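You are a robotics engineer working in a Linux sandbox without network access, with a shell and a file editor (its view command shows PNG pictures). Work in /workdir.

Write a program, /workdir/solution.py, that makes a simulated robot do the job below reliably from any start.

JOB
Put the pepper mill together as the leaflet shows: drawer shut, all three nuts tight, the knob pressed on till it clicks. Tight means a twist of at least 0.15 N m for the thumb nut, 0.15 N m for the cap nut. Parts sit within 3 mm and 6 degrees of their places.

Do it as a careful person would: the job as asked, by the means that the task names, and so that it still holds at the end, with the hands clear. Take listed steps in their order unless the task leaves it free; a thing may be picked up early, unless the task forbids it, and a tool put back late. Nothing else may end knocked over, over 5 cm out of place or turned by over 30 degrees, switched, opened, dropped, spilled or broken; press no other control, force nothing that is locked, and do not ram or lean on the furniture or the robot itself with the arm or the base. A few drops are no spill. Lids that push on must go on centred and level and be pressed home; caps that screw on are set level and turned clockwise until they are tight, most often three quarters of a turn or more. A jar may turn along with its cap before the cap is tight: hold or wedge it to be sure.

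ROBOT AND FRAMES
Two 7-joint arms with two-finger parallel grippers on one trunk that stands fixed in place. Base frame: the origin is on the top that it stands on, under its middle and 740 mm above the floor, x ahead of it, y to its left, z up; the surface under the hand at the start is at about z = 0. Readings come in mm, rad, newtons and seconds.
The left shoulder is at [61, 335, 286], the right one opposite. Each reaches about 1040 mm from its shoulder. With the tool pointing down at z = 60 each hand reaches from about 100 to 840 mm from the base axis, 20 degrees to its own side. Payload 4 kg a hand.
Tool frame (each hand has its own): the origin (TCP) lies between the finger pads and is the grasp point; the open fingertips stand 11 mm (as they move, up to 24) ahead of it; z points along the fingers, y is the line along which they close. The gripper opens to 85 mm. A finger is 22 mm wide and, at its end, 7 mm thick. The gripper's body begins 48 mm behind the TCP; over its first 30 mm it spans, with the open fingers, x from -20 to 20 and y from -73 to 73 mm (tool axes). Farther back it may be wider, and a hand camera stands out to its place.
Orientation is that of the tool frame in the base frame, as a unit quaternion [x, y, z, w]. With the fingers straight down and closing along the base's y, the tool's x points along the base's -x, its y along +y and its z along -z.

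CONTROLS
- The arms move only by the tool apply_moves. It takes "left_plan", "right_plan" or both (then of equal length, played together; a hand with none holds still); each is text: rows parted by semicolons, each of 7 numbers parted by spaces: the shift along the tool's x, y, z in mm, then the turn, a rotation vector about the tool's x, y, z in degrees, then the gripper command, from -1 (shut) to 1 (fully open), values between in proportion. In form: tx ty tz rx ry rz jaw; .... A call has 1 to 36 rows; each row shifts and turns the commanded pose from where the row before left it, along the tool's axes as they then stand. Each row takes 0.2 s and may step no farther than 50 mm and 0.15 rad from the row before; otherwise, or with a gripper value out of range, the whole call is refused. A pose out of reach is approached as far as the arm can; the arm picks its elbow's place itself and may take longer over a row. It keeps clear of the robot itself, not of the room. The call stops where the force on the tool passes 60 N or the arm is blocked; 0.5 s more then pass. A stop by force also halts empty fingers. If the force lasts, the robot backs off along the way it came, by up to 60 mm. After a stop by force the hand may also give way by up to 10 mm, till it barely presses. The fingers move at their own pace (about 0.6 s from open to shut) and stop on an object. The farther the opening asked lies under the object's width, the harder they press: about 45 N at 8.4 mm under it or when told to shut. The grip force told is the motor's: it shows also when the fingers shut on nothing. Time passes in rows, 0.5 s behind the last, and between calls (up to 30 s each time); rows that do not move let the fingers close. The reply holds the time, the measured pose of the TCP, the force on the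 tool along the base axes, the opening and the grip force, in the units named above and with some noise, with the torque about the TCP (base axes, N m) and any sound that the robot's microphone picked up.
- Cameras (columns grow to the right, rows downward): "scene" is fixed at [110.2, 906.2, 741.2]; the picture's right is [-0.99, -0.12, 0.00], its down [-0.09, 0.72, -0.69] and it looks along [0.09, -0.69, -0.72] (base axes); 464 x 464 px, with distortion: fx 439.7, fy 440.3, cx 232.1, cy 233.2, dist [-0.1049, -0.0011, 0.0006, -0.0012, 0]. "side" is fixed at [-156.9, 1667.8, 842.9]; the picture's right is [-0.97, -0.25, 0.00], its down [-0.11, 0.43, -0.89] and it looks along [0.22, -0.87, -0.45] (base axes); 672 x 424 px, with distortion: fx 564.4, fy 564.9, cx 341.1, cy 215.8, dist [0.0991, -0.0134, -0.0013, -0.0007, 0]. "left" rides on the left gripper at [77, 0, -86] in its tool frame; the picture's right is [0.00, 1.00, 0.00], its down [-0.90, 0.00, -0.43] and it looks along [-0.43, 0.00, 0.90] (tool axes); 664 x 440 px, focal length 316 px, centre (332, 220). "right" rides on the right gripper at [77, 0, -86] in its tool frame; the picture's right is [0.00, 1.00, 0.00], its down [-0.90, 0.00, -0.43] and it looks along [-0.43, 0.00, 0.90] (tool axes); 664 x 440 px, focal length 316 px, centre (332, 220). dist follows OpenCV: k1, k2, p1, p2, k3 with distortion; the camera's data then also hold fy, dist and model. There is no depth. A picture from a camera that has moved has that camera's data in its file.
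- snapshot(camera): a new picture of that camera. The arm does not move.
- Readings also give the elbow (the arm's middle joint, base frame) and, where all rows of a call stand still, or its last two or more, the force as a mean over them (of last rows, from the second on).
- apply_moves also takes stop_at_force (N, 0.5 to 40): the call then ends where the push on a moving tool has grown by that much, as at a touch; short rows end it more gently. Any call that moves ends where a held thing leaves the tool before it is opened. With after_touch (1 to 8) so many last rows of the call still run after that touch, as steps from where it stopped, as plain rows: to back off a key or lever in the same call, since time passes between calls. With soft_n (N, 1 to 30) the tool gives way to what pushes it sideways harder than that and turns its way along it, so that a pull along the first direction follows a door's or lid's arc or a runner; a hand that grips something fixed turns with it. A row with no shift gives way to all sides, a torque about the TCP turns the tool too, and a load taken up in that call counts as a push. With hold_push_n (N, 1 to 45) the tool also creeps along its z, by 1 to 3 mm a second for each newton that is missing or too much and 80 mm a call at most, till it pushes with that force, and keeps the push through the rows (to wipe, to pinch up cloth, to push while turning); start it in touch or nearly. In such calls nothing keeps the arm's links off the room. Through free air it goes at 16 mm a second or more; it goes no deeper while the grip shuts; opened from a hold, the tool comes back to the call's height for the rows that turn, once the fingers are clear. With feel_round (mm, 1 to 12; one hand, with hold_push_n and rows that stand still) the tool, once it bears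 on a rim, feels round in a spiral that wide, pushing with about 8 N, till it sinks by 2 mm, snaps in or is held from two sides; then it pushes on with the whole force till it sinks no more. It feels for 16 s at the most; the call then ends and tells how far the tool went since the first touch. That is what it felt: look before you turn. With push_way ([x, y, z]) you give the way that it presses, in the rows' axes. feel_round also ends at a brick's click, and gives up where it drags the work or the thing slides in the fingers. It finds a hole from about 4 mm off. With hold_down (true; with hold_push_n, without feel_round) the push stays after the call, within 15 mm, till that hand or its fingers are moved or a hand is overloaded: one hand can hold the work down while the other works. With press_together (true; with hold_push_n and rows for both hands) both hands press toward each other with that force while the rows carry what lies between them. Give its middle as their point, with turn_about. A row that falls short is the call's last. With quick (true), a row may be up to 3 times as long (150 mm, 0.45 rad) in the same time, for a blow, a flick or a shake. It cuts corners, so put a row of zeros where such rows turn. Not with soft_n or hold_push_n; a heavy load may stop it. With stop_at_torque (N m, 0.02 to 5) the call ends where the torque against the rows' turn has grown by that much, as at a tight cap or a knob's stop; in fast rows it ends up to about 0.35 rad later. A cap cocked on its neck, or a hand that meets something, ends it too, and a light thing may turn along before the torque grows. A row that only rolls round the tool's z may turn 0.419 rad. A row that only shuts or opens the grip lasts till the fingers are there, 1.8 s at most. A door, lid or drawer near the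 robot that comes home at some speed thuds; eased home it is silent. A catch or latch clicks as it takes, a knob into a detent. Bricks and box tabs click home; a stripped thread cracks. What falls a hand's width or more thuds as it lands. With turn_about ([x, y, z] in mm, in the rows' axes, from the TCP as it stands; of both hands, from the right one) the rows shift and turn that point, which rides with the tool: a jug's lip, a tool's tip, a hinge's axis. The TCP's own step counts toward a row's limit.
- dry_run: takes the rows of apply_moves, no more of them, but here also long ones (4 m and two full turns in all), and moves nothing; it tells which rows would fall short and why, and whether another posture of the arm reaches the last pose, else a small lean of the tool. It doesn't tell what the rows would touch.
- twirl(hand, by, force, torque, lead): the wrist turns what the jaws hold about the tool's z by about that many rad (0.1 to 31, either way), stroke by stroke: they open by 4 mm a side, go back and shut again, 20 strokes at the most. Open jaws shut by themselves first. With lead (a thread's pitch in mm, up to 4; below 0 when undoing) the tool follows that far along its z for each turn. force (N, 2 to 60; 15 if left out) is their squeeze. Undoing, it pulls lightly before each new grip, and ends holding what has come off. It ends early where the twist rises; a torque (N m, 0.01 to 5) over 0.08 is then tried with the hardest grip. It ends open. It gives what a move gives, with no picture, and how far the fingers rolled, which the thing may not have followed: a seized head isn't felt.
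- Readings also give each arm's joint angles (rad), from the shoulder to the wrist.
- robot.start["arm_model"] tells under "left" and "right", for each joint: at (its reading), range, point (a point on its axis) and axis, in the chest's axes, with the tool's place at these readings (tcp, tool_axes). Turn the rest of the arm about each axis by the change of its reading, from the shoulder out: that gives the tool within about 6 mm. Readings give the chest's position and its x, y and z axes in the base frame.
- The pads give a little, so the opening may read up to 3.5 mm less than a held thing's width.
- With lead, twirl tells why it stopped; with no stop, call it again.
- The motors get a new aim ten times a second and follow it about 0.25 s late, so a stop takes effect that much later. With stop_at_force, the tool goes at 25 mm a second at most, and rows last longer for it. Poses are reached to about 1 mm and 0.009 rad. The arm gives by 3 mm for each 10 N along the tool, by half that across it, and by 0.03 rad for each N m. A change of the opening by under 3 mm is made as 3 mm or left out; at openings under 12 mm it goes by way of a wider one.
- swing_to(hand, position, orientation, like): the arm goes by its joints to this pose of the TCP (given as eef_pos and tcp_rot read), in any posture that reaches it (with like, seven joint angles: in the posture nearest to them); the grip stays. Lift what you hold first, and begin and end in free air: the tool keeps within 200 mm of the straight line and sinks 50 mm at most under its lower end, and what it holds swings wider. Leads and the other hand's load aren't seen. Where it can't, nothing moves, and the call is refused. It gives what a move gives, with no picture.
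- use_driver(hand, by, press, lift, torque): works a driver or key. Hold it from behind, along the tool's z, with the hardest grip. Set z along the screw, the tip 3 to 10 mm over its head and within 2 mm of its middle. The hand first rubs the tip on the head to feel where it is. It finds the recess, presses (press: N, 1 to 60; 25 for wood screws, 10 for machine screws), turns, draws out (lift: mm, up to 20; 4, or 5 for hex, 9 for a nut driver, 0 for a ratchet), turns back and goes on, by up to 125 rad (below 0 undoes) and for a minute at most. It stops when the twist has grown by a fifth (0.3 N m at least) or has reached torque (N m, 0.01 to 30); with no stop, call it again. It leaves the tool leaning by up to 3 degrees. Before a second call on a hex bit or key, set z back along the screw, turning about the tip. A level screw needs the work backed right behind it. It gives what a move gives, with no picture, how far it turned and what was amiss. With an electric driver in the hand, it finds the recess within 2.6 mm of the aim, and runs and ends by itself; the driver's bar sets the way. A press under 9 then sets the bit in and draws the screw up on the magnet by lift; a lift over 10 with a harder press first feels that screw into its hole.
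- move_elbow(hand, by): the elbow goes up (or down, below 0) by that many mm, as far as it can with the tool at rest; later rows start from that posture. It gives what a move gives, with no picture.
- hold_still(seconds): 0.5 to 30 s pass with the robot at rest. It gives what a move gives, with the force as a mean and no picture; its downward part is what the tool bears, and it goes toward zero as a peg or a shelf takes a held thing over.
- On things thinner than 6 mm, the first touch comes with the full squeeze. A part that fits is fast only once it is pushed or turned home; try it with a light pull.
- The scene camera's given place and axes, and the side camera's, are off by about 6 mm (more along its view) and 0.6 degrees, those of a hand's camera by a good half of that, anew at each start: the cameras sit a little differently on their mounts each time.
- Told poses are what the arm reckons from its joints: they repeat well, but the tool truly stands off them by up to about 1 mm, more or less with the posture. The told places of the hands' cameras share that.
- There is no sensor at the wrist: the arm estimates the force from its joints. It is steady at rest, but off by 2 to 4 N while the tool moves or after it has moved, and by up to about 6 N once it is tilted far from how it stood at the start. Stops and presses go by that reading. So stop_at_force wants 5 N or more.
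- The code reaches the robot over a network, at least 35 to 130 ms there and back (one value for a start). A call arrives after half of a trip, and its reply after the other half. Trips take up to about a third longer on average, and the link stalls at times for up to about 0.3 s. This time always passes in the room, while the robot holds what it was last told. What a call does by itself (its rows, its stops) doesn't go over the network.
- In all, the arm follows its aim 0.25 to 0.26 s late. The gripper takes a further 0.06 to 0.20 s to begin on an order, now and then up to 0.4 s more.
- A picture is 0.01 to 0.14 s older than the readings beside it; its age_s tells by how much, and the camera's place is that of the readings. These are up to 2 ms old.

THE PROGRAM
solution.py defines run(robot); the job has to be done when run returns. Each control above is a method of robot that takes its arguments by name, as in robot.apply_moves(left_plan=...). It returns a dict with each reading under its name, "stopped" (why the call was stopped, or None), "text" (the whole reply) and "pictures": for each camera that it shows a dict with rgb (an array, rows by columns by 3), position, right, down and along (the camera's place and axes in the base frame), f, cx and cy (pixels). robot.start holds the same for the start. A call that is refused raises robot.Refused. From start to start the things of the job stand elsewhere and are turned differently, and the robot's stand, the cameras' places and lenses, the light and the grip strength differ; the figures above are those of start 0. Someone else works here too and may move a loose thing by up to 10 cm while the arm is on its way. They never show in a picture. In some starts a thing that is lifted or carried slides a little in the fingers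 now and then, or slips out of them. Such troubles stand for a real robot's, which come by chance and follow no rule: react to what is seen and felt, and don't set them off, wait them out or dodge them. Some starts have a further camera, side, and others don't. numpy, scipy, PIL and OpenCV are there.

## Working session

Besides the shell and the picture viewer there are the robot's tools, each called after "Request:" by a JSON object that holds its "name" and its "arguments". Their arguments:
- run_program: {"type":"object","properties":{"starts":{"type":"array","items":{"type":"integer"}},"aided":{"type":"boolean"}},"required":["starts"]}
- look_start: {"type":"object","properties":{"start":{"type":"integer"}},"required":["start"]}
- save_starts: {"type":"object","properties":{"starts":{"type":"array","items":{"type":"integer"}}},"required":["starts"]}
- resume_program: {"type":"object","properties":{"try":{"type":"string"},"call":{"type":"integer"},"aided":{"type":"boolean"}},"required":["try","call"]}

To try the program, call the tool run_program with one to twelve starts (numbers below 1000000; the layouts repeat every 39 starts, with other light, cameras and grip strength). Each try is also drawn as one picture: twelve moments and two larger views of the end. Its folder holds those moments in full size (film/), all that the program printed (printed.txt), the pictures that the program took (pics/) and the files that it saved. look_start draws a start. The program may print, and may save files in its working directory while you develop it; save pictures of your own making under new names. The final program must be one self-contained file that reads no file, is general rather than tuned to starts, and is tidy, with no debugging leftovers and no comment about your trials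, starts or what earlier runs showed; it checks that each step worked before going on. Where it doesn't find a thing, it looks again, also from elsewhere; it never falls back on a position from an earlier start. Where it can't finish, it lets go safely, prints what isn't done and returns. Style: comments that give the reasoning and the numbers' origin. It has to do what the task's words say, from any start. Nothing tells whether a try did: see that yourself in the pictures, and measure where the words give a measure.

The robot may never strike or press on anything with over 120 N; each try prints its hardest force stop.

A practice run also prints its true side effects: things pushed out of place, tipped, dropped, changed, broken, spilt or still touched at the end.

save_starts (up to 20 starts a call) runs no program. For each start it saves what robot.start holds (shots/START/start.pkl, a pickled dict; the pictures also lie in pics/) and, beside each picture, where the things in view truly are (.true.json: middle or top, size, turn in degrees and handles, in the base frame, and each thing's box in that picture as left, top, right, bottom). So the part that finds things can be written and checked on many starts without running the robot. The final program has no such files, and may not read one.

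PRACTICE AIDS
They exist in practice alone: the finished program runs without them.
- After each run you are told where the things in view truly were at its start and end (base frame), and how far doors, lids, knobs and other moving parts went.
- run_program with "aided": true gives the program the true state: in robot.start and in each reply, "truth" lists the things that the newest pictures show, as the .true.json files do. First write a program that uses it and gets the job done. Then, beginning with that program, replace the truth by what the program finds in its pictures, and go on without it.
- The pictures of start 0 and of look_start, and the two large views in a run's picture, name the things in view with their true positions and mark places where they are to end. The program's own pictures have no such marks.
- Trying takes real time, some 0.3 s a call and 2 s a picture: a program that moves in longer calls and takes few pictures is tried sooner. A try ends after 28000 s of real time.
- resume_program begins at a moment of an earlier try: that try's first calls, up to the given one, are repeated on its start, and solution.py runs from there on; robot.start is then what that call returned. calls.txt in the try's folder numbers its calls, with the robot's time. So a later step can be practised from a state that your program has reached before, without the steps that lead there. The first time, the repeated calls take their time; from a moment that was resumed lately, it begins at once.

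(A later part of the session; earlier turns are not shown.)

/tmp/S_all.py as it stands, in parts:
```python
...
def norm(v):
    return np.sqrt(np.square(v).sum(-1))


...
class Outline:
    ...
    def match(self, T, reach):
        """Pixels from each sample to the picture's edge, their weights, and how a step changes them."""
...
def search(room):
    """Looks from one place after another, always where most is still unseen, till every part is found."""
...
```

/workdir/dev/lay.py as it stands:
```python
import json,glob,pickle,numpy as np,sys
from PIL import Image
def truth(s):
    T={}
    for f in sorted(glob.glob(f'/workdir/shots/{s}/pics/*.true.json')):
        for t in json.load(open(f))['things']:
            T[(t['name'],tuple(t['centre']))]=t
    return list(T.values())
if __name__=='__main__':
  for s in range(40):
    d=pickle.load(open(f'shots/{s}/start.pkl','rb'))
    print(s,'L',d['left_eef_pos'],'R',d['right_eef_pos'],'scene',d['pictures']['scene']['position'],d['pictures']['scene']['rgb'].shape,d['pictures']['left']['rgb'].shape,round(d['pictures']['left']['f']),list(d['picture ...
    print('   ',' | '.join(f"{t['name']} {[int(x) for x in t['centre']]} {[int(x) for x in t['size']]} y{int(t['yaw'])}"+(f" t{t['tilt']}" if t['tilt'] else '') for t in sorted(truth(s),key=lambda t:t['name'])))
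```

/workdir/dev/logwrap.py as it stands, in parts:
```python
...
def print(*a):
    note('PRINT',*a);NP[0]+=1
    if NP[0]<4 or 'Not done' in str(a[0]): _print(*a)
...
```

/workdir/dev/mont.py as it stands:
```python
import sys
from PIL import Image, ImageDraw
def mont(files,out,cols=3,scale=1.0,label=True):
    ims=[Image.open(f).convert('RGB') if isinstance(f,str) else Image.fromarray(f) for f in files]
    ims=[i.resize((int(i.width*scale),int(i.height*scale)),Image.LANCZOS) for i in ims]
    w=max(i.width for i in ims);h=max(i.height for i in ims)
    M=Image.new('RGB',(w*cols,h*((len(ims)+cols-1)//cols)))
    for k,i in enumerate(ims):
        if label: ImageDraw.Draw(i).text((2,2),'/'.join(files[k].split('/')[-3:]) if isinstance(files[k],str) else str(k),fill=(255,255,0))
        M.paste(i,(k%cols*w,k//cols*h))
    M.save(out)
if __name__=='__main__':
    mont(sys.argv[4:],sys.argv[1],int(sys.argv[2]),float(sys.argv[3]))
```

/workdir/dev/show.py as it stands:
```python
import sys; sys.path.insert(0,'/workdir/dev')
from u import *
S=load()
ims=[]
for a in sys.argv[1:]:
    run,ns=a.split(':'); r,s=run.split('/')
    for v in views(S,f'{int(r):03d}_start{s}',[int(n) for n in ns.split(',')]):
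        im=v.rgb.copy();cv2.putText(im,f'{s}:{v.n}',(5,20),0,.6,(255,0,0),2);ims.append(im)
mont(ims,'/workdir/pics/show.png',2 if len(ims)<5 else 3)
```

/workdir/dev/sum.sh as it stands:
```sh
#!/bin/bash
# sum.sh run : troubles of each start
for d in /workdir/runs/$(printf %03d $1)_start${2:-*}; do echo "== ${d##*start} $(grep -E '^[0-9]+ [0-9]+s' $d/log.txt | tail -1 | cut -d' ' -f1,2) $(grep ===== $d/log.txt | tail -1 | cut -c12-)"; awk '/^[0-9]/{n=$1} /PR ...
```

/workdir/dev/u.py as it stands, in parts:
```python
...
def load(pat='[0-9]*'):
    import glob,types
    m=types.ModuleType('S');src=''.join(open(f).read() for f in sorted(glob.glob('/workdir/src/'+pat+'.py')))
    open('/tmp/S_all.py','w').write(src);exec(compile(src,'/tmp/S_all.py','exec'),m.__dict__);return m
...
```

```bash
cd /workdir && N=40 W=170 bash dev/sum.sh 16 109; awk '/^[0-9]/{n=$1} n>=835 && n<=1100 && /#/{print n, $0}' runs/016_start109/log.txt | cut -c1-190 | head -90
```

```text
== 109 1141 2601s shut_drawer
  128 SETTLE drawer 0.82 lean 0 [-0.6, 0.2, -0.2] 0
  146 slide_drawer: the drawer has slid in the fingers
  367 thumb_nuts: the thumb nut 1 has slipped out of the left hand
  387 SETTLE thumb nut 1 0.9 lean 0 [-0.2, -0.0, 0.1] 0
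  496 REFUSED swing_to [187.0, 1.0, 728.0] it found no way there; nothing moved
  568 stack: the spacer has slid in the fingers
  643 SETTLE crank 0.91 lean 0 [-0.4, 0.0, 0.5] 0
  813 REFUSED swing_to [-55.0, -318.0, 139.0] it found no way there; nothing moved
  813 REFUSED swing_to [-55.0, -318.0, 139.0] it found no way there; nothing moved
  815 REFUSED swing_to [-55.0, -318.0, 139.0] it found no way there; nothing moved
  817 REFUSED swing_to [-86.0, -287.0, 99.0] it found no way there; nothing moved
  819 REFUSED swing_to [-85.0, -313.0, 121.0] it found no way there; nothing moved
  820 fit_knob: no clear way for the left hand
  826 REFUSED swing_to [-54.0, -320.0, 136.0] it found no way there; nothing moved
  826 REFUSED swing_to [-54.0, -320.0, 136.0] it found no way there; nothing moved
  827 REFUSED swing_to [-95.0, -153.0, 81.0] it found no way there; nothing moved
  829 REFUSED swing_to [-145.0, -303.0, 147.0] it found no way there; nothing moved
  831 REFUSED swing_to [-75.0, -304.0, 119.0] it found no way there; nothing moved
  832 fit_knob: no clear way for the left hand
  851 fit_knob: the knob has slipped out of the right hand
  879 SETTLE knob 0.95 lean 66 [-0.5, 0.1, -0.6] 66
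  895 fit_knob: the knob or a neighbour of it has been moved
  909 fit_knob: the knob or a neighbour of it has been moved
  944 SETTLE knob 0.96 lean 90 [-0.2, -0.3, -0.1] 90
  973 SETTLE knob 0.95 lean 90 [0.3, 0.2, -0.2] 90
  1015 SETTLE knob 0.9 lean 0 [0.4, 0.2, 0.0] 0
  1031 fit_knob: the knob has slid in the fingers
  1096 shut_drawer: the drawer does not sit as it should
  1141 time cap
837    # case [0.93] moved [-0.05, -0.13, -0.11] [0.0, 0.2, -0.5] [1.4, 0.6]
837    # crank 0.82 0.12 1 3
837    # tip [71.3, -0.26, 149.0] off [2.0, -0.4, 0.0]
843    # loose knob [0.5] [-0.3, 0.2, -0.0] 0
846    # loose knob [0.48] [0.1, -0.0, 0.0] 0
851    # PRINT fit_knob: the knob has slipped out of the right hand
860    # spot knob
879    # SETTLE knob 0.95 lean 66 [-0.5, 0.1, -0.6] 66
888    # case [0.93] moved [0.68, 0.08, 0.08] [-0.7, 0.2, -0.5] [1.4, 0.6]
888    # crank 0.83 -0.45 0 3
888    # tip [70.9, -0.54, 149.0] off [1.6, -0.0, 0.0]
895    # loose knob [1.0] [0.1, 0.5, -0.6] 66
895    # PRINT fit_knob: the knob or a neighbour of it has been moved
901    # case [0.96] moved [-0.61, -0.49, 0.09] [-0.0, 0.7, -0.5] [1.4, 0.6]
901    # crank 0.9 0.02 1 3
901    # tip [71.1, -0.17, 149.0] off [1.8, -0.2, 0.0]
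906    # loose knob [1.0] [-0.1, 0.0, -0.6] 66
909    # loose knob [1.0] [-0.2, -0.1, -0.6] 66
909    # PRINT fit_knob: the knob or a neighbour of it has been moved
915    # case [0.94] moved [-0.16, 0.38, -0.1] [0.1, 0.3, -0.5] [1.4, 0.6]
915    # crank 0.9 0.06 1 3
915    # tip [71.3, -0.33, 149.0] off [2.0, -0.4, 0.0]
919    # loose knob [0.97] [-0.0, 0.3, -0.6] 66
922    # loose knob [0.98] [-0.4, -0.1, -0.6] 66
930    # load knob False 0.24 0.85 [-2.12, -0.09, 5.56] [1.05, -18.2, 4.29] before [0.7, -3.3, -0.1] 65 after [0.8, -0.1, -2.1]
936    # loose knob [0.95] [-0.7, -0.0, -0.1] 90
944    # SETTLE knob 0.96 lean 90 [-0.2, -0.3, -0.1] 90
950    # loose knob [0.99] [-0.5, 0.3, -0.1] 90
953    # loose knob [0.97] [-0.1, 0.1, -0.1] 90
960    # load knob False 0.78 0.8 [-2.82, -0.19, -0.05] [-0.22, 0.0, 0.0] before [0.1, -2.4, 0.0] 90 after [0.3, 0.4, 0.1]
966    # loose knob [0.94] [0.4, -0.0, -0.1] 90
973    # SETTLE knob 0.95 lean 90 [0.3, 0.2, -0.2] 90
977    # loose knob [0.95] [0.3, 0.3, -0.2] 90
980    # loose knob [0.97] [0.3, 0.6, -0.2] 90
993    # load knob True 0.88 0.99 [0.28, -0.07, -0.04] [-0.06, 0.01, 0.01] before [0.2, -0.6, -0.5] 0 after [0.3, -0.5, -0.2]
999    # loose knob [0.48] [0.2, 0.2, 0.0] 0
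1015    # SETTLE knob 0.9 lean 0 [0.4, 0.2, 0.0] 0
1021    # loose knob [0.63] [0.3, 0.3, 0.0] 0
1024    # loose knob [0.45] [0.2, 0.3, 0.0] 0
1031    # load knob False 0.8 0.96 [-1.21, 0.27, -0.19] [-0.09, -0.01, 0.01] before [0.2, 0.2, -1.1] 0 after [-1.1, 0.1, -0.9]
1031    # case [0.97] moved [0.47, 0.56, -0.07] [-0.4, -0.3, -0.5] [1.4, 0.6]
1031    # PRINT fit_knob: the knob has slid in the fingers
1035    # load knob True 0.93 0.96 [0.14, -0.02, -0.18] [-0.1, 0.0, 0.01] before [-1.2, -0.2, -1.0] 0 after [-1.1, -0.1, -0.8]
1041    # loose knob [0.46] [-0.5, 0.5, 0.0] 0
1046    # case [0.93] moved [-0.24, -0.25, -0.07] [-0.2, -0.0, -0.5] [1.4, 0.6]
1046    # crank 0.84 -0.56 0 3
1046    # tip [71.1, -0.27, 149.0] off [1.8, 0.4, 0.0]
1050    # loose knob [0.7] [-0.2, 0.7, 0.0] 0
1053    # loose knob [0.47] [-0.3, 0.6, 0.0] 0
1061    # load knob True 0.87 0.89 [-0.38, 0.24, -0.13] [-0.01, -0.03, 0.0] before [-0.8, 0.1, -0.9] 0 after [-1.2, -0.1, -0.8]
1061    # case [0.98] moved [0.27, 0.13, 0.05] [-0.4, -0.1, -0.5] [1.4, 0.6]
1064    # load knob True 0.93 0.97 [0.06, -0.03, -0.1] [-0.03, -0.03, 0.01] before [-1.0, -0.7, -0.7] 0 after [-1.0, -0.6, -0.6]
1064    # case [0.97] moved [-0.42, 0.25, -0.07] [-0.1, -0.4, -0.5] [1.4, 0.6]
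1076    # case [0.98] moved [0.08, -0.2, -0.01] [-0.1, -0.2, -0.5] [1.4, 0.6]
1076    # fitted knob 0.93 [0.59, -0.35, -0.02, 0.25, 0.13, 0.0] true off [-0.3, 0.9, 0.2] 3
1081    # ===== shut_drawer
1086    # case [0.86] moved [0.72, 0.52, 0.27] [-0.9, -0.7, -0.5] [1.4, 0.6]
1086    # fitted drawer 0.28 None true off [-4.2, -41.4, 0.2] 0
1089    # case [0.96] moved [-0.34, -0.5, -0.15] [-0.5, -0.2, -0.5] [1.4, 0.6]
1089    # fitted drawer 0.16 None true off [-4.6, -41.9, 0.2] 0
1094    # case [0.94] moved [-0.09, -0.26, -0.02] [-0.4, 0.1, -0.5] [1.4, 0.6]
1094    # fitted drawer 0.29 None true off [-4.7, -42.1, 0.2] 0
1096    # PRINT shut_drawer: the drawer does not sit as it should
```

```bash
cd /workdir && awk '/^[0-9]/{n=$1} n>=100 && n<=145 {print $0}' runs/016_start90/log.txt | cut -c1-230; cat dev/u.py dev/k1.py
```

```text
100 202s apply l [150.6, -113.5, 164.1] yaw-89.9 tilt21.8 F[0.7, 0.0, -0.5] Tz0.02 w84.8 q3=0.01 q7=0.15 
101 snap left
102 205s swing l [215.7, -101.9, 152.2] yaw-21.5 tilt34.9 F[-1.2, -0.1, -0.8] Tz-0.10 w84.8 q3=-0.02 q7=-0.54 
103 206s apply l [215.1, -101.2, 151.8] yaw-21.0 tilt34.9 F[-1.0, 1.6, -0.2] Tz0.04 w84.8 q3=-0.02 q7=-0.54 
104 snap left
   # SETTLE drawer 0.74 lean 0 [0.8, 0.1, -0.0] 0
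105 212s apply l [215.1, -101.3, 151.8] yaw-21.0 tilt34.9 F[-0.9, 1.7, -0.3] Tz0.04 w33.1 q3=-0.02 q7=-0.54 
106 218s swing l [179.6, -26.4, 138.5] yaw60.0 tilt0.3 F[0.4, 0.0, 0.4] Tz-0.07 w33.1 q3=0.03 q7=-2.26 
107 219s apply l [179.7, -26.4, 138.4] yaw60.0 tilt0.3 F[0.4, 0.0, 0.5] Tz-0.05 w33.1 q3=0.03 q7=-2.26 
108 snap left
   # loose drawer [0.69] [0.2, -0.6, -0.0] 0
109 223s apply l [179.0, -26.4, 78.1] yaw60.0 tilt0.3 F[0.7, -0.4, 1.0] Tz0.15 w33.1 q3=0.01 q7=-2.27 
110 224s apply l [179.0, -26.8, 78.5] yaw60.0 tilt0.3 F[0.7, -0.1, 1.2] Tz0.12 w33.1 q3=0.01 q7=-2.27 
111 snap left
   # loose drawer [0.81] [0.2, -0.4, -0.0] 0
112 226s apply l [179.0, -26.1, 73.3] yaw60.0 tilt0.3 F[0.6, -0.1, 1.3] Tz-0.03 w33.1 q3=0.01 q7=-2.27 
113 228s apply l {'stop_at_force': 10}[179.1, -26.5, 38.2] yaw60.0 tilt0.3 F[0.4, 0.1, 1.9] Tz-0.09 w33.1 q3=0.01 q7=-2.26 
114 230s apply l [179.0, -26.5, 38.1] yaw60.0 tilt0.3 F[0.7, 0.5, 0.4] Tz-0.05 w17.6 q3=0.02 q7=-2.27 
115 231s apply l [179.0, -26.2, 78.8] yaw60.0 tilt0.3 F[0.1, 0.5, 1.1] Tz-0.13 w17.6 q3=0.04 q7=-2.27 
116 238s swing l [282.0, -26.7, 400.1] yaw-60.2 tilt0.1 F[-0.7, -0.4, 0.5] Tz-0.24 w17.6 q3=-0.04 q7=0.03 
117 243s swing l [343.9, -124.9, 180.1] yaw-126.1 tilt0.1 F[0.2, 0.1, -0.3] Tz-0.10 w17.6 q3=-0.00 q7=1.19 
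118 243s apply l [343.7, -124.9, 180.2] yaw-126.1 tilt0.1 F[0.2, -0.1, -0.2] Tz-0.11 w17.6 q3=-0.00 q7=1.19 
119 snap left
   # load drawer True 0.78 0.77 [-0.18, -0.06, -0.05] [-0.23, -0.07, 0.26] before [0.6, 0.7, 0.1] 0 after [0.8, 0.9, 0.2]
   # case [0.89] moved [0.21, -0.75, 0.06] [0.1, -0.6, -0.5] 
120 248s swing r [155.1, -494.8, 559.6] yaw-40.7 tilt20.1 F[-2.4, 1.3, -1.0] Tz0.04 w85.2 q3=0.00 q7=0.32 
121 250s swing l [344.1, -124.1, 300.3] yaw-126.1 tilt0.1 F[0.0, 0.6, -0.6] Tz-0.17 w17.6 q3=-0.02 q7=1.18 
122 251s swing l [217.5, -297.2, 122.7] yaw-126.1 tilt0.1 F[0.8, -0.7, 0.2] Tz-0.03 w17.6 q3=-0.01 q7=0.87 
123 253s apply l [218.0, -297.4, 50.8] yaw-126.1 tilt0.1 F[0.5, 1.1, 1.2] Tz-0.07 w17.6 q3=-0.02 q7=0.87 
124 254s apply l [217.9, -297.2, 50.9] yaw-126.1 tilt0.1 F[0.2, 1.2, 1.1] Tz-0.10 w17.6 q3=-0.02 q7=0.87 
125 snap left
   # load drawer True 0.6 0.84 [1.47, -0.07, 1.88] [-2.44, 0.03, 0.15] before [1.0, 0.6, 3.9] 4 after [0.7, 0.0, 2.0]
126 256s apply l [219.5, -294.1, 50.7] yaw-126.4 tilt2.6 F[0.4, 1.4, 0.0] Tz-0.15 w17.6 q3=-0.00 q7=0.86 
127 260s apply l {'stop_at_force': 7}[243.7, -261.3, 52.8] yaw-126.5 tilt2.4 F[-2.8, -2.4, 0.5] Tz-0.04 w17.6 q3=-0.01 q7=0.90 
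128 262s apply l [270.6, -225.5, 49.0] yaw-126.6 tilt2.5 F[-2.9, -3.9, 1.2] Tz0.05 w17.6 q3=0.00 q7=0.96 
129 264s apply l [279.8, -213.3, 48.7] yaw-126.8 tilt2.5 F[-2.7, -3.2, 1.6] Tz0.12 w17.6 q3=-0.00 q7=0.98 
130 266s apply l [280.1, -213.5, 48.8] yaw-126.8 tilt2.5 F[-0.5, 0.3, 1.3] Tz0.11 w33.1 q3=-0.00 q7=0.98 
131 267s apply l [281.1, -210.1, 107.6] yaw-126.8 tilt2.7 F[-0.7, 0.1, 0.3] Tz-0.11 w33.1 q3=-0.01 q7=0.98 
132 268s swing l [281.0, -211.2, 108.2] yaw-126.3 tilt0.1 F[-0.7, 0.0, 0.9] Tz-0.13 w33.1 q3=-0.03 q7=1.00 
133 269s apply l [280.9, -211.2, 108.4] yaw-126.3 tilt0.1 F[-0.5, 0.1, 1.0] Tz-0.12 w60.5 q3=-0.03 q7=1.00 
134 270s apply l [280.9, -211.2, 108.3] yaw-126.3 tilt0.1 F[-0.7, 0.1, 1.1] Tz-0.13 w60.5 q3=-0.03 q7=1.00 
135 snap left
   # case [0.36, 0.96, 0.0] moved [0.0, 0.0, 0.0] [-60.9, -78.6, -0.5] 
   # PRINT slide_drawer: the case is not where it was
136 275s swing l [299.9, -85.3, 330.1] yaw-60.2 tilt15.0 F[-2.3, -0.7, 1.6] Tz-0.08 w60.5 q3=0.00 q7=0.01 
137 276s apply l [299.8, -85.3, 330.1] yaw-60.2 tilt15.0 F[-2.4, -0.6, 1.6] Tz-0.07 w85.2 q3=0.00 q7=0.01 
138 277s apply l [299.8, -85.4, 330.1] yaw-60.2 tilt15.0 F[-2.3, -0.7, 1.6] Tz-0.09 w85.2 q3=0.00 q7=0.01 
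139 snap left
140 280s swing l [359.8, -190.0, 259.7] yaw-60.2 tilt15.0 F[-1.2, 0.2, 0.4] Tz0.03 w85.2 q3=0.00 q7=0.01 
141 281s apply l [359.7, -189.8, 260.0] yaw-60.2 tilt15.0 F[-1.1, 0.2, 0.1] Tz0.03 w85.2 q3=0.00 q7=0.01 
142 snap left
143 284s swing r [224.6, -425.2, 559.7] yaw-31.1 tilt20.0 F[-0.9, 0.5, 0.0] Tz-0.04 w85.2 q3=0.00 q7=-0.02 
144 287s swing l [116.6, 5.5, 300.4] yaw-80.0 tilt0.2 F[0.7, -0.7, 0.9] Tz0.01 w85.2 q3=-0.07 q7=0.00 
145 288s apply l [117.0, 5.2, 300.2] yaw-80.0 tilt0.3 F[0.7, -0.6, 1.0] Tz0.03 w85.2 q3=-0.07 q7=0.00 
import pickle,numpy as np,cv2,sys
sys.path.insert(0,'/workdir/dev')
from mont import mont
from lay import truth
np.set_printoptions(suppress=True,precision=2,linewidth=170)
def start(s): return pickle.load(open(f'/workdir/shots/{s}/start.pkl','rb'))
def proj(P,X):
    v=np.asarray(X,float)-P['position'];z=v@P['along'];x=v@P['right']/z;y=v@P['down']/z
    if 'dist' in P:
        k=P['dist'];r=x*x+y*y;g=1+k[0]*r+k[1]*r*r;x,y=x*g,y*g
    return np.stack([P['cx']+P['f']*x,P['cy']+P.get('fy',P['f'])*y],-1)
def ray(P,u,v):
    x,y=(u-P['cx'])/P['f'],(v-P['cy'])/P['f']
    if 'dist' in P:
        x0,y0=x,y
        for i in range(5):
            r=x*x+y*y;g=1+P['dist'][0]*r+P['dist'][1]*r*r;x,y=x0/g,y0/g
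    d=P['along']+x*P['right']+y*P['down'];return d/np.linalg.norm(d)
def tri(obs):
    A=np.zeros((3,3));b=np.zeros(3)
    for P,u,v in obs:
        d=ray(P,u,v);M=np.eye(3)-np.outer(d,d);A+=M;b+=M@P['position']
    return np.linalg.solve(A,b)
def load(pat='[0-9]*'):
    import glob,types
    m=types.ModuleType('S');src=''.join(open(f).read() for f in sorted(glob.glob('/workdir/src/'+pat+'.py')))
    open('/tmp/S_all.py','w').write(src);exec(compile(src,'/tmp/S_all.py','exec'),m.__dict__);return m
def overlay(S,v,items,z=3,pad=20,size=None,draw=True):
    pts=[v.pixels(S.carry(T,S.Outline(sh,T,v).points)) for sh,T in items];A=np.concatenate(pts+[np.clip(v.pixels(S.carry(items[0][1],items[0][0].middle))[None],10,[650,430])])
    lo=np.maximum(A.min(0)-pad,0).astype(int);hi=np.minimum(A.max(0)+pad,[664,440]).astype(int)
    if size: z=size/(hi-lo).max()
    im=cv2.resize(v.rgb[lo[1]:hi[1],lo[0]:hi[0]],None,fx=z,fy=z,interpolation=cv2.INTER_CUBIC)
    im=(255*(im/255.)**.7).astype(np.uint8)
    if draw:
      for p in A[:-1]: cv2.circle(im,tuple((((p-lo+.5)*z-.5)*16).astype(int)),12,(0,255,0),-1,cv2.LINE_AA,4)
    return im
def views(S,run,nums=None,mounts=None):
    import glob
    out=[]
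    for f in sorted(glob.glob(f'/workdir/runs/{run}/v/*.pkl')):
        if nums is not None and int(f[-8:-4]) not in nums: continue
        P=pickle.load(open(f,'rb'));h=P['hand'];v=S.View(P['rgb'],h,S.pose(P['state'][h+'_eef_pos'],S.Rotation.from_quat(P['state'][h+'_tcp_rot']).as_matrix()),P['opening'],mounts or P['mounts']);v.P=P;v.n=P['n'];v.s=run;out.append(v)
    return out
def six(T):
    from scipy.spatial.transform import Rotation
    return np.r_[T[:3,3],np.degrees(Rotation.from_matrix(T[:3,:3]).as_euler('xyz'))]
NM={'case':'mill case','drawer':'mill drawer','shaft':'burr shaft','bridge':'bridge bar','spacer':'spacer sleeve','knob':'wooden knob'}
def tname(p): return NM.get(p.name,p.name.rstrip(' 12'))
def tpose(S,t,p): return S.standing(*t['centre'][:2],t['yaw'],t['foot_top_z'][0])@S.shift(*-p.shape.middle[:2])
def sub(f,a,b):
    f='/workdir/'+f;s=open(f).read();assert a in s,(f,a);open(f,'w').write(s.replace(a,b))
def redef(f,name,text):
    import re
    f='/workdir/'+f;s=open(f).read();m=re.search(r'^def '+name+r'\(.*?(?=^\S|\Z)',s[0:],re.S|re.M);i=m.start()
    j=re.search(r'\n\n\n\S|\Z',s[i:]).start()+i;open(f,'w').write(s[:i]+text.strip('\n')+(s[j:] or '\n'))
def v9(S,s,keep=None):
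    import glob
    run=s if isinstance(s,str) else f'009_start{s}';m=pickle.load(open('/workdir/dev/mounts.pkl','rb')).get(run);out=[]
    for f in sorted(glob.glob(f'/workdir/runs/{run}/v/*.pkl')):
        P=pickle.load(open(f,'rb'))
        if keep and not keep(P): continue
        h=P['hand'];v=S.View(P['rgb'],h,S.pose(P['state'][h+'_eef_pos'],S.Rotation.from_quat(P['state'][h+'_tcp_rot']).as_matrix()),P['opening'],m or P['mounts']);v.P=P;v.n=P['n'];v.s=s;yield v
def shotviews(S,k):
    st=start(k);out=[];m={h:S.MOUNT.copy() for h in S.HANDS}
    for h in S.HANDS:
        v=S.View(st['pictures'][h]['rgb'],h,S.pose(st[h+'_eef_pos'],S.Rotation.from_quat(st[h+'_tcp_rot']).as_matrix()),st[h+'_width'],m);v.P=dict(truth=truth(k),state=st,loads={},stack=[],hand=h);v.n=0;v.s=k;out.append(v)
    return out
def true_leaflet(S,k):
    t=[t for t in truth(k%39) if t['name']=='leaflet'][0];return S.standing(*t['centre'][:2],t['yaw']+90)@S.shift(-96.5)
import sys,glob,os; sys.path.insert(0,'/workdir/dev')
from u import *
S=load()
class R: pass
def room_of(v):
    r=R();r.start=dict(start(0),**v.P['state']);room=S.Room(r);room.leaflet=v.P['leaflet'];room.mounts=v.mounts
    for n,(T,f,s) in v.P['parts'].items(): p=room.parts[n];p.pose,p.found,p.seat=T,f,s
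    for h in room.hands:
        if h.name in v.P['loads']: n,H=v.P['loads'][h.name];h.load,h.held=room.parts[n],H
    run=getattr(v,'s',None)
    if isinstance(run,str):
        if run not in TT:
            TT[run]={}
            for w in v9(S,run,lambda P:'first_look' in P['stack']):
                TT[run].setdefault(w.hand,S.table_tone(w))
                if len(TT[run])==2: break
        room.tables=TT[run]
    return room
TT={}
def allv(pat,keep):
    for d in sorted(glob.glob('/workdir/runs/%s_start*'%pat)): yield from v9(S,os.path.basename(d),keep)
if __name__=='__main__':
  ims=[];seen=set()
  for v in allv('011',lambda P:P['stack'][-1]=='sight_work' and P['target']=='knob'):
    k=v.s[9:]
    if k not in ('28','34','35','26','33','22') or (k,1) in seen: continue
    seen.add((k,int((k,0) in seen)))
    room=room_of(v);c=room.parts['crank']
    im=overlay(S,v,[(c.shape,c.pose)],size=330,pad=12);cv2.putText(im,f'{k}:{v.n}',(2,14),0,.5,(255,255,0),1);ims.append(im)
  mont(ims,'/workdir/pics/k.png',6,label=False)
def dots(v,p,T,label,size=300,others=()):
    o=S.Outline(p.shape,T,v,others);miss,w,_,_=o.match(T,2)
    px=v.pixels(S.carry(T,o.points));lo=np.maximum(px.min(0)-12,0).astype(int);hi=(px.max(0)+12).astype(int);z=size/(hi-lo).max()
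    im=cv2.resize(v.rgb[lo[1]:hi[1],lo[0]:hi[0]],None,fx=z,fy=z,interpolation=cv2.INTER_CUBIC);im=(255*(im/255.)**.7).astype(np.uint8)
    for q,m,ww in zip(px,miss,w): cv2.circle(im,tuple((((q-lo+.5)*z-.5)*16).astype(int)),22,(0,255,0) if ww>.7 and abs(m)<1 else (255,0,0) if ww<=.7 else (0,0,255),-1,cv2.LINE_AA,4)
    cv2.putText(im,label,(2,14),0,.45,(255,255,0),1);return im
```

```bash
cd /workdir/dev && cat > cy.py <<'E'
import sys,glob,pickle,numpy as np,os
for d in sorted(glob.glob('/workdir/runs/'+sys.argv[1])):
    last=None
    for f in sorted(glob.glob(d+'/v/*.pkl')):
        P=pickle.load(open(f,'rb'))
        if 'parts' not in P: continue
        T=P['parts']['case'][0];t=[t for t in P['truth'] or [] if t['name']=='mill case']
        if T is None or not t: continue
        y=np.degrees(np.arctan2(T[1,0],T[0,0]));e=round(((y-t[0]['yaw']+180)%360-180)/45)%8
        if e!=last and P['parts']['drawer'][2] is not None and (e or last): print(os.path.basename(d),P['n'],round(y),t[0]['yaw'],P['stack'][-3:])
        if P['parts']['drawer'][2] is not None: last=e
E
python3 cy.py '016_start109'; awk '/^[0-9]/{n=$1} n>=400 && n<=560 && /# case|twirl|twist/{print n, $0}' ../runs/016_start109/log.txt | cut -c1-250
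```

```text
016_start109 752 -96 -6.0 ['attempt', 'fit_cap', 'screw_down']
016_start109 766 174 -6.0 ['attempt', 'fit_cap', 'screw_down']
422    # case [0.88, 0.75] moved [-0.35, -0.5, 0.16] [-0.9, -0.2, -0.5] [-0.26, -0.02]
425    # case [0.97, 0.86] moved [0.22, 0.08, -0.1] [-0.6, -0.2, -0.5] [-0.2, -0.03]
431    # case [0.95, 0.6] moved [0.38, 0.27, 0.02] [-0.2, 0.1, -0.5] [-0.37, -0.07]
436    # case [0.92, 0.82] moved [-0.26, 0.28, 0.02] [-0.5, 0.4, -0.5] [-0.29, -0.14]
438 438 782s twirl l {'by': 31.0, 'force': 30, 'torque': 0.33, 'lead': 1.0}[256.1, -32.0, 142.4] yaw83.2 tilt0.5 F[-0.1, -1.5, 0.3] Tz0.11 w32.9 q3=-1.27 q7=2.91 !! fingers rolled: 17.628 | strokes: 6
446    # case [0.93, 0.84] moved [0.31, -0.04, 0.06] [-0.2, 0.3, -0.5] [-0.23, -0.31]
448 448 864s twirl l {'by': 15.57, 'force': 30, 'torque': 0.33, 'lead': 1.0}[256.8, -32.6, 139.6] yaw-158.7 tilt0.6 F[-0.2, 0.0, 1.9] Tz-0.06 w32.6 q3=-0.76 q7=1.21 !! fingers rolled: 15.568 | strokes: 6
454    # case [0.93, 0.95] moved [0.82, 0.07, 0.11] [-0.3, 0.3, -0.5] [-0.28, -0.35]
470    # case [0.94, 0.7] moved [0.22, -0.19, -0.06] [-0.1, 0.1, -0.5] [-0.08, -0.75]
473    # case [0.97, 0.65] moved [0.49, 0.13, 0.03] [0.4, 0.2, -0.5] [0.07, -0.62]
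479    # case [0.94, 0.75] moved [-0.9, -0.15, 0.07] [0.5, 0.1, -0.5] [0.13, -0.63]
483    # case [0.95, 0.69] moved [0.05, 0.17, 0.01] [0.5, 0.3, -0.5] [0.13, -0.54]
485 485 976s twirl l {'by': 31.0, 'force': 30, 'torque': 0.33, 'lead': 1.0}[164.0, -26.1, 142.7] yaw61.5 tilt0.6 F[0.6, 0.2, 1.2] Tz-0.05 w32.6 q3=-1.40 q7=2.97 !! fingers rolled: 17.802 | strokes: 6
492    # case [0.93, 0.91] moved [-0.32, -0.12, -0.06] [0.2, 0.2, -0.5] [0.14, -0.34]
494 494 1060s twirl l {'by': 23.9, 'force': 30, 'torque': 0.33, 'lead': 1.0}[163.2, -26.0, 138.3] yaw61.3 tilt0.5 F[0.6, -0.8, 1.1] Tz-0.04 w32.9 q3=-1.38 q7=2.97 !! fingers rolled: 17.802 | strokes: 6
504    # case [0.94, 0.77] moved [-0.68, -0.2, -0.13] [0.5, 0.1, -0.5] [0.06, -0.19]
506 506 1116s twirl l {'by': 6.1, 'force': 30, 'torque': 0.33, 'lead': 1.0}[163.6, -26.0, 138.2] yaw127.7 tilt0.1 F[0.5, -0.7, 1.3] Tz-0.08 w32.9 q3=-1.11 q7=2.04 !! fingers rolled: 3.822 | strokes: 3 | stopped: the twist at the wrist rose to the tor
512    # case [0.95, 0.81] moved [-0.38, -0.0, 0.06] [0.1, 0.1, -0.5] [0.08, -0.12]
514 514 1157s twirl l {'by': 5.5, 'force': 60, 'torque': 0.33, 'lead': 1.0}[162.7, -25.7, 138.9] yaw-132.7 tilt0.1 F[0.2, 0.1, 0.7] Tz0.02 w32.6 q3=-0.64 q7=0.64 !! fingers rolled: 5.498 | strokes: 3
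520    # case [0.95, 0.9] moved [-0.06, 0.55, -0.75] [0.1, 0.6, -0.5] [0.18, -0.19]
524    # twist 0.2
529    # case [0.92, 0.9] moved [-0.58, -0.02, -0.19] [-0.5, 0.7, -0.5] [0.04, -0.09]
531 531 1241s twirl l {'by': 8.5, 'force': 30, 'torque': 0.33, 'lead': 1.0}[255.5, -33.2, 139.2] yaw-134.7 tilt0.4 F[0.3, -1.1, 0.7] Tz0.16 w32.6 q3=-0.89 q7=0.70 !! fingers rolled: 8.5 | strokes: 7
537    # case [0.92, 1.0] moved [0.75, -0.81, -1.16] [0.2, -0.2, -0.5] [-0.08, -0.01]
539 539 1287s twirl l {'by': 5.5, 'force': 60, 'torque': 0.33, 'lead': 1.0}[255.4, -34.1, 138.3] yaw-125.8 tilt0.4 F[0.4, -1.4, 1.1] Tz0.03 w32.6 q3=-0.62 q7=0.73 !! fingers rolled: 5.498 | strokes: 4
545    # case [0.93, 1.0] moved [-0.07, 0.4, -0.07] [-0.8, 0.2, -0.5] [-0.21, 0.05]
549    # twist 0.28
```

```bash
cd /workdir/dev && awk '/^[0-9]/{n=$1} n>=735 && n<=790 {print $0}' ../runs/016_start109/log.txt | cut -c1-260; (python3 cy.py '01[2-6]_start*' > /tmp/cy.txt 2>&1 &)
```

```text
735 1597s apply r {'stop_at_force': 10}[209.8, -29.0, 171.4] yaw138.7 tilt0.3 F[-0.2, -2.4, 0.1] Tz-0.16 w33.7 q3=-0.01 q7=1.32 
736 1666s twirl r {'by': 31.0, 'force': 30, 'torque': 0.33, 'lead': 1.0}[208.0, -29.7, 166.8] yaw-141.6 tilt0.9 F[0.2, -2.2, -0.6] Tz-0.09 w33.7 q3=1.07 q7=-3.06 !! fingers rolled: 17.453 | strokes: 6
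737 1667s apply r [210.4, -28.4, 202.8] yaw-141.5 tilt0.9 F[-0.8, -1.2, 0.1] Tz-0.16 w33.7 q3=1.25 q7=-3.06 
738 1672s swing r [173.9, -106.8, 420.1] yaw-29.4 tilt0.1 F[0.2, -2.1, 0.5] Tz-0.26 w33.7 q3=-0.01 q7=-1.60 
739 1677s swing r [201.5, -49.8, 310.2] yaw54.6 tilt0.0 F[0.7, -2.3, 0.4] Tz-0.29 w33.7 q3=0.01 q7=-0.14 
740 1682s swing r [210.9, -28.7, 199.1] yaw138.2 tilt0.1 F[-0.2, -2.3, 0.1] Tz-0.20 w33.7 q3=-0.02 q7=1.30 
741 1683s apply r [210.9, -28.7, 199.2] yaw138.2 tilt0.1 F[-0.3, -2.3, 0.1] Tz-0.22 w33.7 q3=-0.02 q7=1.30 
742 1684s apply r [210.9, -28.7, 199.2] yaw138.2 tilt0.1 F[-0.2, -2.3, 0.1] Tz-0.20 w33.7 q3=-0.02 q7=1.30 
743 snap right
   # case [0.69, 0.7, 0.58] moved [0.5, -0.03, -90.0] [-0.3, -0.1, -0.5] [1.4, 0.6]
   # fitted cap nut 0.82 [-1.65, 0.82, -1.95, -0.0, -0.0, -0.0] true off [0.8, 2.6, 0.3] 2
744 1688s apply r {'stop_at_force': 10}[209.9, -29.7, 168.2] yaw138.2 tilt0.0 F[-0.1, -2.0, 0.1] Tz-0.09 w33.7 q3=-0.02 q7=1.30 
745 1758s twirl r {'by': 24.25, 'force': 30, 'torque': 0.33, 'lead': 1.0}[208.3, -30.1, 165.3] yaw-141.5 tilt1.0 F[0.1, -1.7, 1.4] Tz-0.11 w32.9 q3=1.06 q7=-3.06 !! fingers rolled: 17.453 | strokes: 6
746 1759s apply r [210.7, -28.7, 199.4] yaw-141.3 tilt1.2 F[0.6, -1.8, -0.9] Tz-0.20 w32.9 q3=1.23 q7=-3.06 
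747 1764s swing r [174.6, -107.6, 419.9] yaw-29.4 tilt0.1 F[0.0, -2.2, -0.7] Tz0.04 w32.9 q3=0.01 q7=-1.61 
748 1769s swing r [202.1, -51.0, 308.6] yaw54.4 tilt0.3 F[1.4, -1.8, -0.5] Tz-0.08 w32.9 q3=0.03 q7=-0.15 
749 1774s swing r [209.8, -30.5, 196.5] yaw138.5 tilt0.4 F[0.9, -1.1, -0.4] Tz-0.25 w32.9 q3=-0.00 q7=1.31 
750 1774s apply r [209.9, -30.6, 196.7] yaw138.5 tilt0.2 F[0.8, -0.9, -0.3] Tz-0.21 w32.9 q3=-0.00 q7=1.31 
751 1775s apply r [209.9, -30.6, 196.7] yaw138.5 tilt0.2 F[0.8, -1.0, -0.2] Tz-0.22 w32.9 q3=-0.00 q7=1.31 
752 snap right
   # case [0.56, 0.44, 0.76] moved [-0.23, -0.48, -0.03] [-0.7, 0.2, -0.5] [1.4, 0.6]
   # fitted cap nut 0.87 [-1.46, 0.35, -0.55, -0.0, -0.0, 0.0] true off [0.3, 1.3, 0.1] 1
753 1778s apply r {'stop_at_force': 10}[209.4, -30.0, 165.9] yaw138.5 tilt0.2 F[-0.3, -1.0, -0.1] Tz0.03 w32.9 q3=-0.01 q7=1.31 
754 1827s twirl r {'by': 6.79, 'force': 30, 'torque': 0.33, 'lead': 1.0}[208.9, -28.7, 163.9] yaw-19.6 tilt0.3 F[0.5, -2.7, 0.5] Tz-0.11 w33.7 q3=0.06 q7=-1.43 !! fingers rolled: 5.027 | strokes: 5 | stopped: the twist at the wrist rose to the torque asked for
755 1828s apply r [211.2, -30.8, 197.6] yaw-19.6 tilt0.4 F[0.6, -2.1, 0.3] Tz0.00 w33.7 q3=0.07 q7=-1.43 
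756 1837s swing r [209.9, -30.0, 196.2] yaw138.2 tilt0.0 F[0.5, -2.8, 0.5] Tz-0.09 w33.7 q3=-0.01 q7=1.31 
757 1838s apply r [209.9, -30.0, 196.3] yaw138.2 tilt0.0 F[0.5, -2.9, 0.5] Tz-0.10 w33.7 q3=-0.01 q7=1.30 
758 1838s apply r [209.9, -30.0, 196.2] yaw138.2 tilt0.0 F[0.5, -2.8, 0.5] Tz-0.10 w33.7 q3=-0.01 q7=1.30 
759 snap right
   # case [0.57, 0.41, 0.71] moved [-0.07, 0.17, -89.96] [-0.5, 0.2, -0.5] [1.4, 0.6]
   # fitted cap nut 0.9 [-1.1, -1.7, 1.84, 0.0, -0.0, 0.0] true off [2.0, 0.2, 0.5] 1
760 1843s apply r {'stop_at_force': 10}[208.6, -28.8, 165.7] yaw138.7 tilt0.1 F[0.7, -0.1, -0.8] Tz0.04 w33.7 q3=-0.02 q7=1.30 
761 1870s twirl r {'by': 5.5, 'force': 60, 'torque': 0.33, 'lead': 1.0}[206.8, -28.3, 164.7] yaw4.8 tilt0.1 F[0.0, -2.6, 1.3] Tz-0.06 w32.6 q3=0.19 q7=-0.95 !! fingers rolled: 5.498 | strokes: 3
762 1871s apply r [210.0, -31.0, 196.6] yaw4.8 tilt0.1 F[0.3, -0.8, -0.1] Tz0.02 w32.6 q3=0.20 q7=-0.96 
763 1878s swing r [208.1, -29.4, 196.0] yaw138.9 tilt0.1 F[0.3, -2.2, 0.0] Tz-0.08 w32.6 q3=-0.01 q7=1.31 
764 1879s apply r [208.1, -29.4, 196.1] yaw138.9 tilt0.1 F[0.3, -2.1, 0.0] Tz-0.10 w32.6 q3=-0.01 q7=1.31 
765 1880s apply r [208.1, -29.4, 196.0] yaw138.9 tilt0.1 F[0.3, -2.1, 0.0] Tz-0.09 w32.6 q3=-0.01 q7=1.31 
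766 snap right
   # case [0.64, 0.64, 0.89] moved [-0.15, 0.19, -0.01] [-0.4, 0.0, -0.5] [1.4, 0.6]
   # fitted cap nut 0.91 [-0.98, -1.46, 1.54, 0.0, -0.0, 0.0] true off [1.9, 0.4, 0.5] 1
767 1883s apply r {'stop_at_force': 10}[208.0, -28.9, 165.5] yaw138.9 tilt0.1 F[0.0, -1.8, -1.5] Tz-0.10 w32.6 q3=-0.02 q7=1.31 
768 1884s apply r [207.9, -28.9, 165.5] yaw138.9 tilt0.1 F[0.2, -1.5, -1.2] Tz-0.08 w21.5 q3=-0.02 q7=1.31 
769 1885s apply r [208.3, -29.3, 165.2] yaw117.3 tilt0.3 F[1.1, -1.0, -0.7] Tz0.28 w21.5 q3=0.05 q7=0.96 
770 1886s apply r [208.3, -29.3, 165.1] yaw116.8 tilt0.3 F[-0.3, -1.4, -0.1] Tz-0.03 w33.7 q3=0.05 q7=0.95 
   # twist 0.31
771 1887s apply l [286.4, 13.3, 129.0] yaw-136.7 tilt80.1 F[1.4, -2.1, 1.5] Tz-0.47 w46.2 q3=-0.10 q7=2.87 
772 1888s apply r [207.9, -29.0, 195.7] yaw116.8 tilt0.3 F[-0.9, -1.1, -0.5] Tz0.07 w33.7 q3=0.04 q7=0.95 
773 1892s swing r [229.9, -160.4, 420.1] yaw44.8 tilt0.1 F[1.0, -3.1, 0.3] Tz-0.08 w33.7 q3=0.02 q7=0.00 
774 1893s apply l [315.2, 41.3, 136.7] yaw-136.9 tilt80.0 F[0.3, -3.4, 0.7] Tz-0.57 w46.2 q3=-0.08 q7=2.83 
   # ===== fit_knob
775 1895s swing r [243.9, -281.3, 560.6] yaw14.3 tilt20.1 F[1.9, -1.8, -1.7] Tz0.12 w33.7 q3=0.00 q7=0.01 
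776 1899s swing l [169.2, 27.6, 266.2] yaw-132.4 tilt42.8 F[0.1, -2.1, 1.4] Tz-0.38 w46.2 q3=-0.05 q7=1.78 
777 1903s swing l [94.9, 82.3, 419.9] yaw-123.9 tilt0.1 F[0.9, -0.9, 0.1] Tz-0.10 w46.2 q3=-0.08 q7=0.76 
778 1907s swing l [124.9, -6.0, 212.8] yaw-67.8 tilt13.0 F[0.6, 0.5, 0.5] Tz0.01 w46.2 q3=-0.12 q7=-0.33 
779 1908s apply l [124.8, -6.2, 212.9] yaw-67.2 tilt13.2 F[0.4, -1.6, 0.6] Tz0.09 w60.3 q3=-0.12 q7=-0.33 
780 1909s apply l [124.8, -6.2, 212.9] yaw-67.2 tilt13.2 F[0.4, -1.8, 0.5] Tz0.07 w60.3 q3=-0.12 q7=-0.33 
781 snap left
   # case [0.85] moved [-0.26, -0.03, 0.3] [-0.2, 0.0, -0.5] [1.4, 0.6]
   # crank 0.94 -146.44 0 2
782 1917s swing l [211.5, -28.2, 202.9] yaw-152.3 tilt0.4 F[0.3, -0.7, 0.5] Tz-0.10 w60.3 q3=-0.05 q7=1.47 
783 1920s apply l {'stop_at_force': 10}[211.0, -28.2, 153.5] yaw-152.3 tilt0.2 F[0.4, -0.6, 0.6] Tz0.09 w60.3 q3=-0.06 q7=1.46 
784 1921s apply l [210.7, -27.9, 153.2] yaw-152.8 tilt0.1 F[-0.8, -0.8, -0.3] Tz0.02 w21.8 q3=-0.07 q7=1.47 
785 1924s apply l [209.7, -27.7, 152.9] yaw-82.9 tilt0.3 F[0.4, -0.7, 1.3] Tz0.02 w21.8 q3=0.23 q7=0.40 
786 1926s apply l [209.7, -27.7, 152.8] yaw-82.9 tilt0.3 F[0.6, -1.1, 1.1] Tz0.02 w39.6 q3=0.23 q7=0.40 
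787 1927s apply l [210.9, -28.3, 204.5] yaw-82.9 tilt0.3 F[1.1, -1.2, 0.6] Tz0.02 w39.6 q3=0.23 q7=0.37 
788 1929s swing l [179.5, 91.4, 213.5] yaw-67.1 tilt13.1 F[0.7, -2.1, 0.3] Tz-0.09 w39.6 q3=-0.02 q7=0.13 
789 1930s apply l [179.6, 91.2, 213.4] yaw-67.1 tilt13.0 F[0.6, -2.3, 0.3] Tz-0.08 w59.6 q3=-0.02 q7=0.13 
790 1931s apply l [179.6, 91.2, 213.4] yaw-67.1 tilt13.0 F[0.5, -2.0, 0.1] Tz-0.08 w59.6 q3=-0.02 q7=0.13 
```

```bash
cd /workdir/dev && python3 show.py 016/90:119,125,135 016/109:743 && cat > df.py <<'E'
import re,glob,numpy as np
out=[]
for f in sorted(glob.glob('/workdir/runs/01[0-6]_start*/log.txt')):
    L=[l for l in open(f) if re.match(r'\d+ \d+s',l)]
    for i,l in enumerate(L):
        if "'stop_at_force': 7" in l:
            g=lambda l:(np.array(eval(re.search(r'(\[[^\]]*\]) yaw',l)[1])),np.array(eval(re.search(r'F(\[[^\]]*\])',l)[1])))
            (p0,f0),(p1,f1)=g(L[i-1]),g(l);d=(p1-p0);d/=np.linalg.norm(d)
            out.append((round(float((f1-f0)@d),1),round(float(f1[2]-f0[2]),1),f[14:-8],'stopped' in l))
out.sort();print(len(out),out[:10],out[-3:]);print(np.percentile([o[0] for o in out],[5,25,50,75,95]))
E
python3 df.py; cat /tmp/cy.txt
```

```text
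66 [(-4.9, 0.5, '016_start90', False), (-4.1, -1.2, '013_start56', False), (-3.4, 0.4, '013_start32', False), (-3.2, 1.9, '010_start2', False), (-2.6, -0.1, '016_start83', False), (-2.6, 0.8, '016_start86', False), (-2.4, 0.8, '010_start2', False), (-2.1, -0.5, '013_start36', False), (-2.0, -0.4, '010_start16', False), (-2.0, -0.2, '013_start35', False)] [(1.7, -1.1, '014_start62', False), (2.0, 1.6, '010_start7', False), (3.0, -0.4, '011_start21', False)]
[-3.05  -1.475 -0.5    0.     1.25 ]
016_start109 752 -96 -6.0 ['attempt', 'fit_cap', 'screw_down']
016_start109 766 174 -6.0 ['attempt', 'fit_cap', 'screw_down']
```

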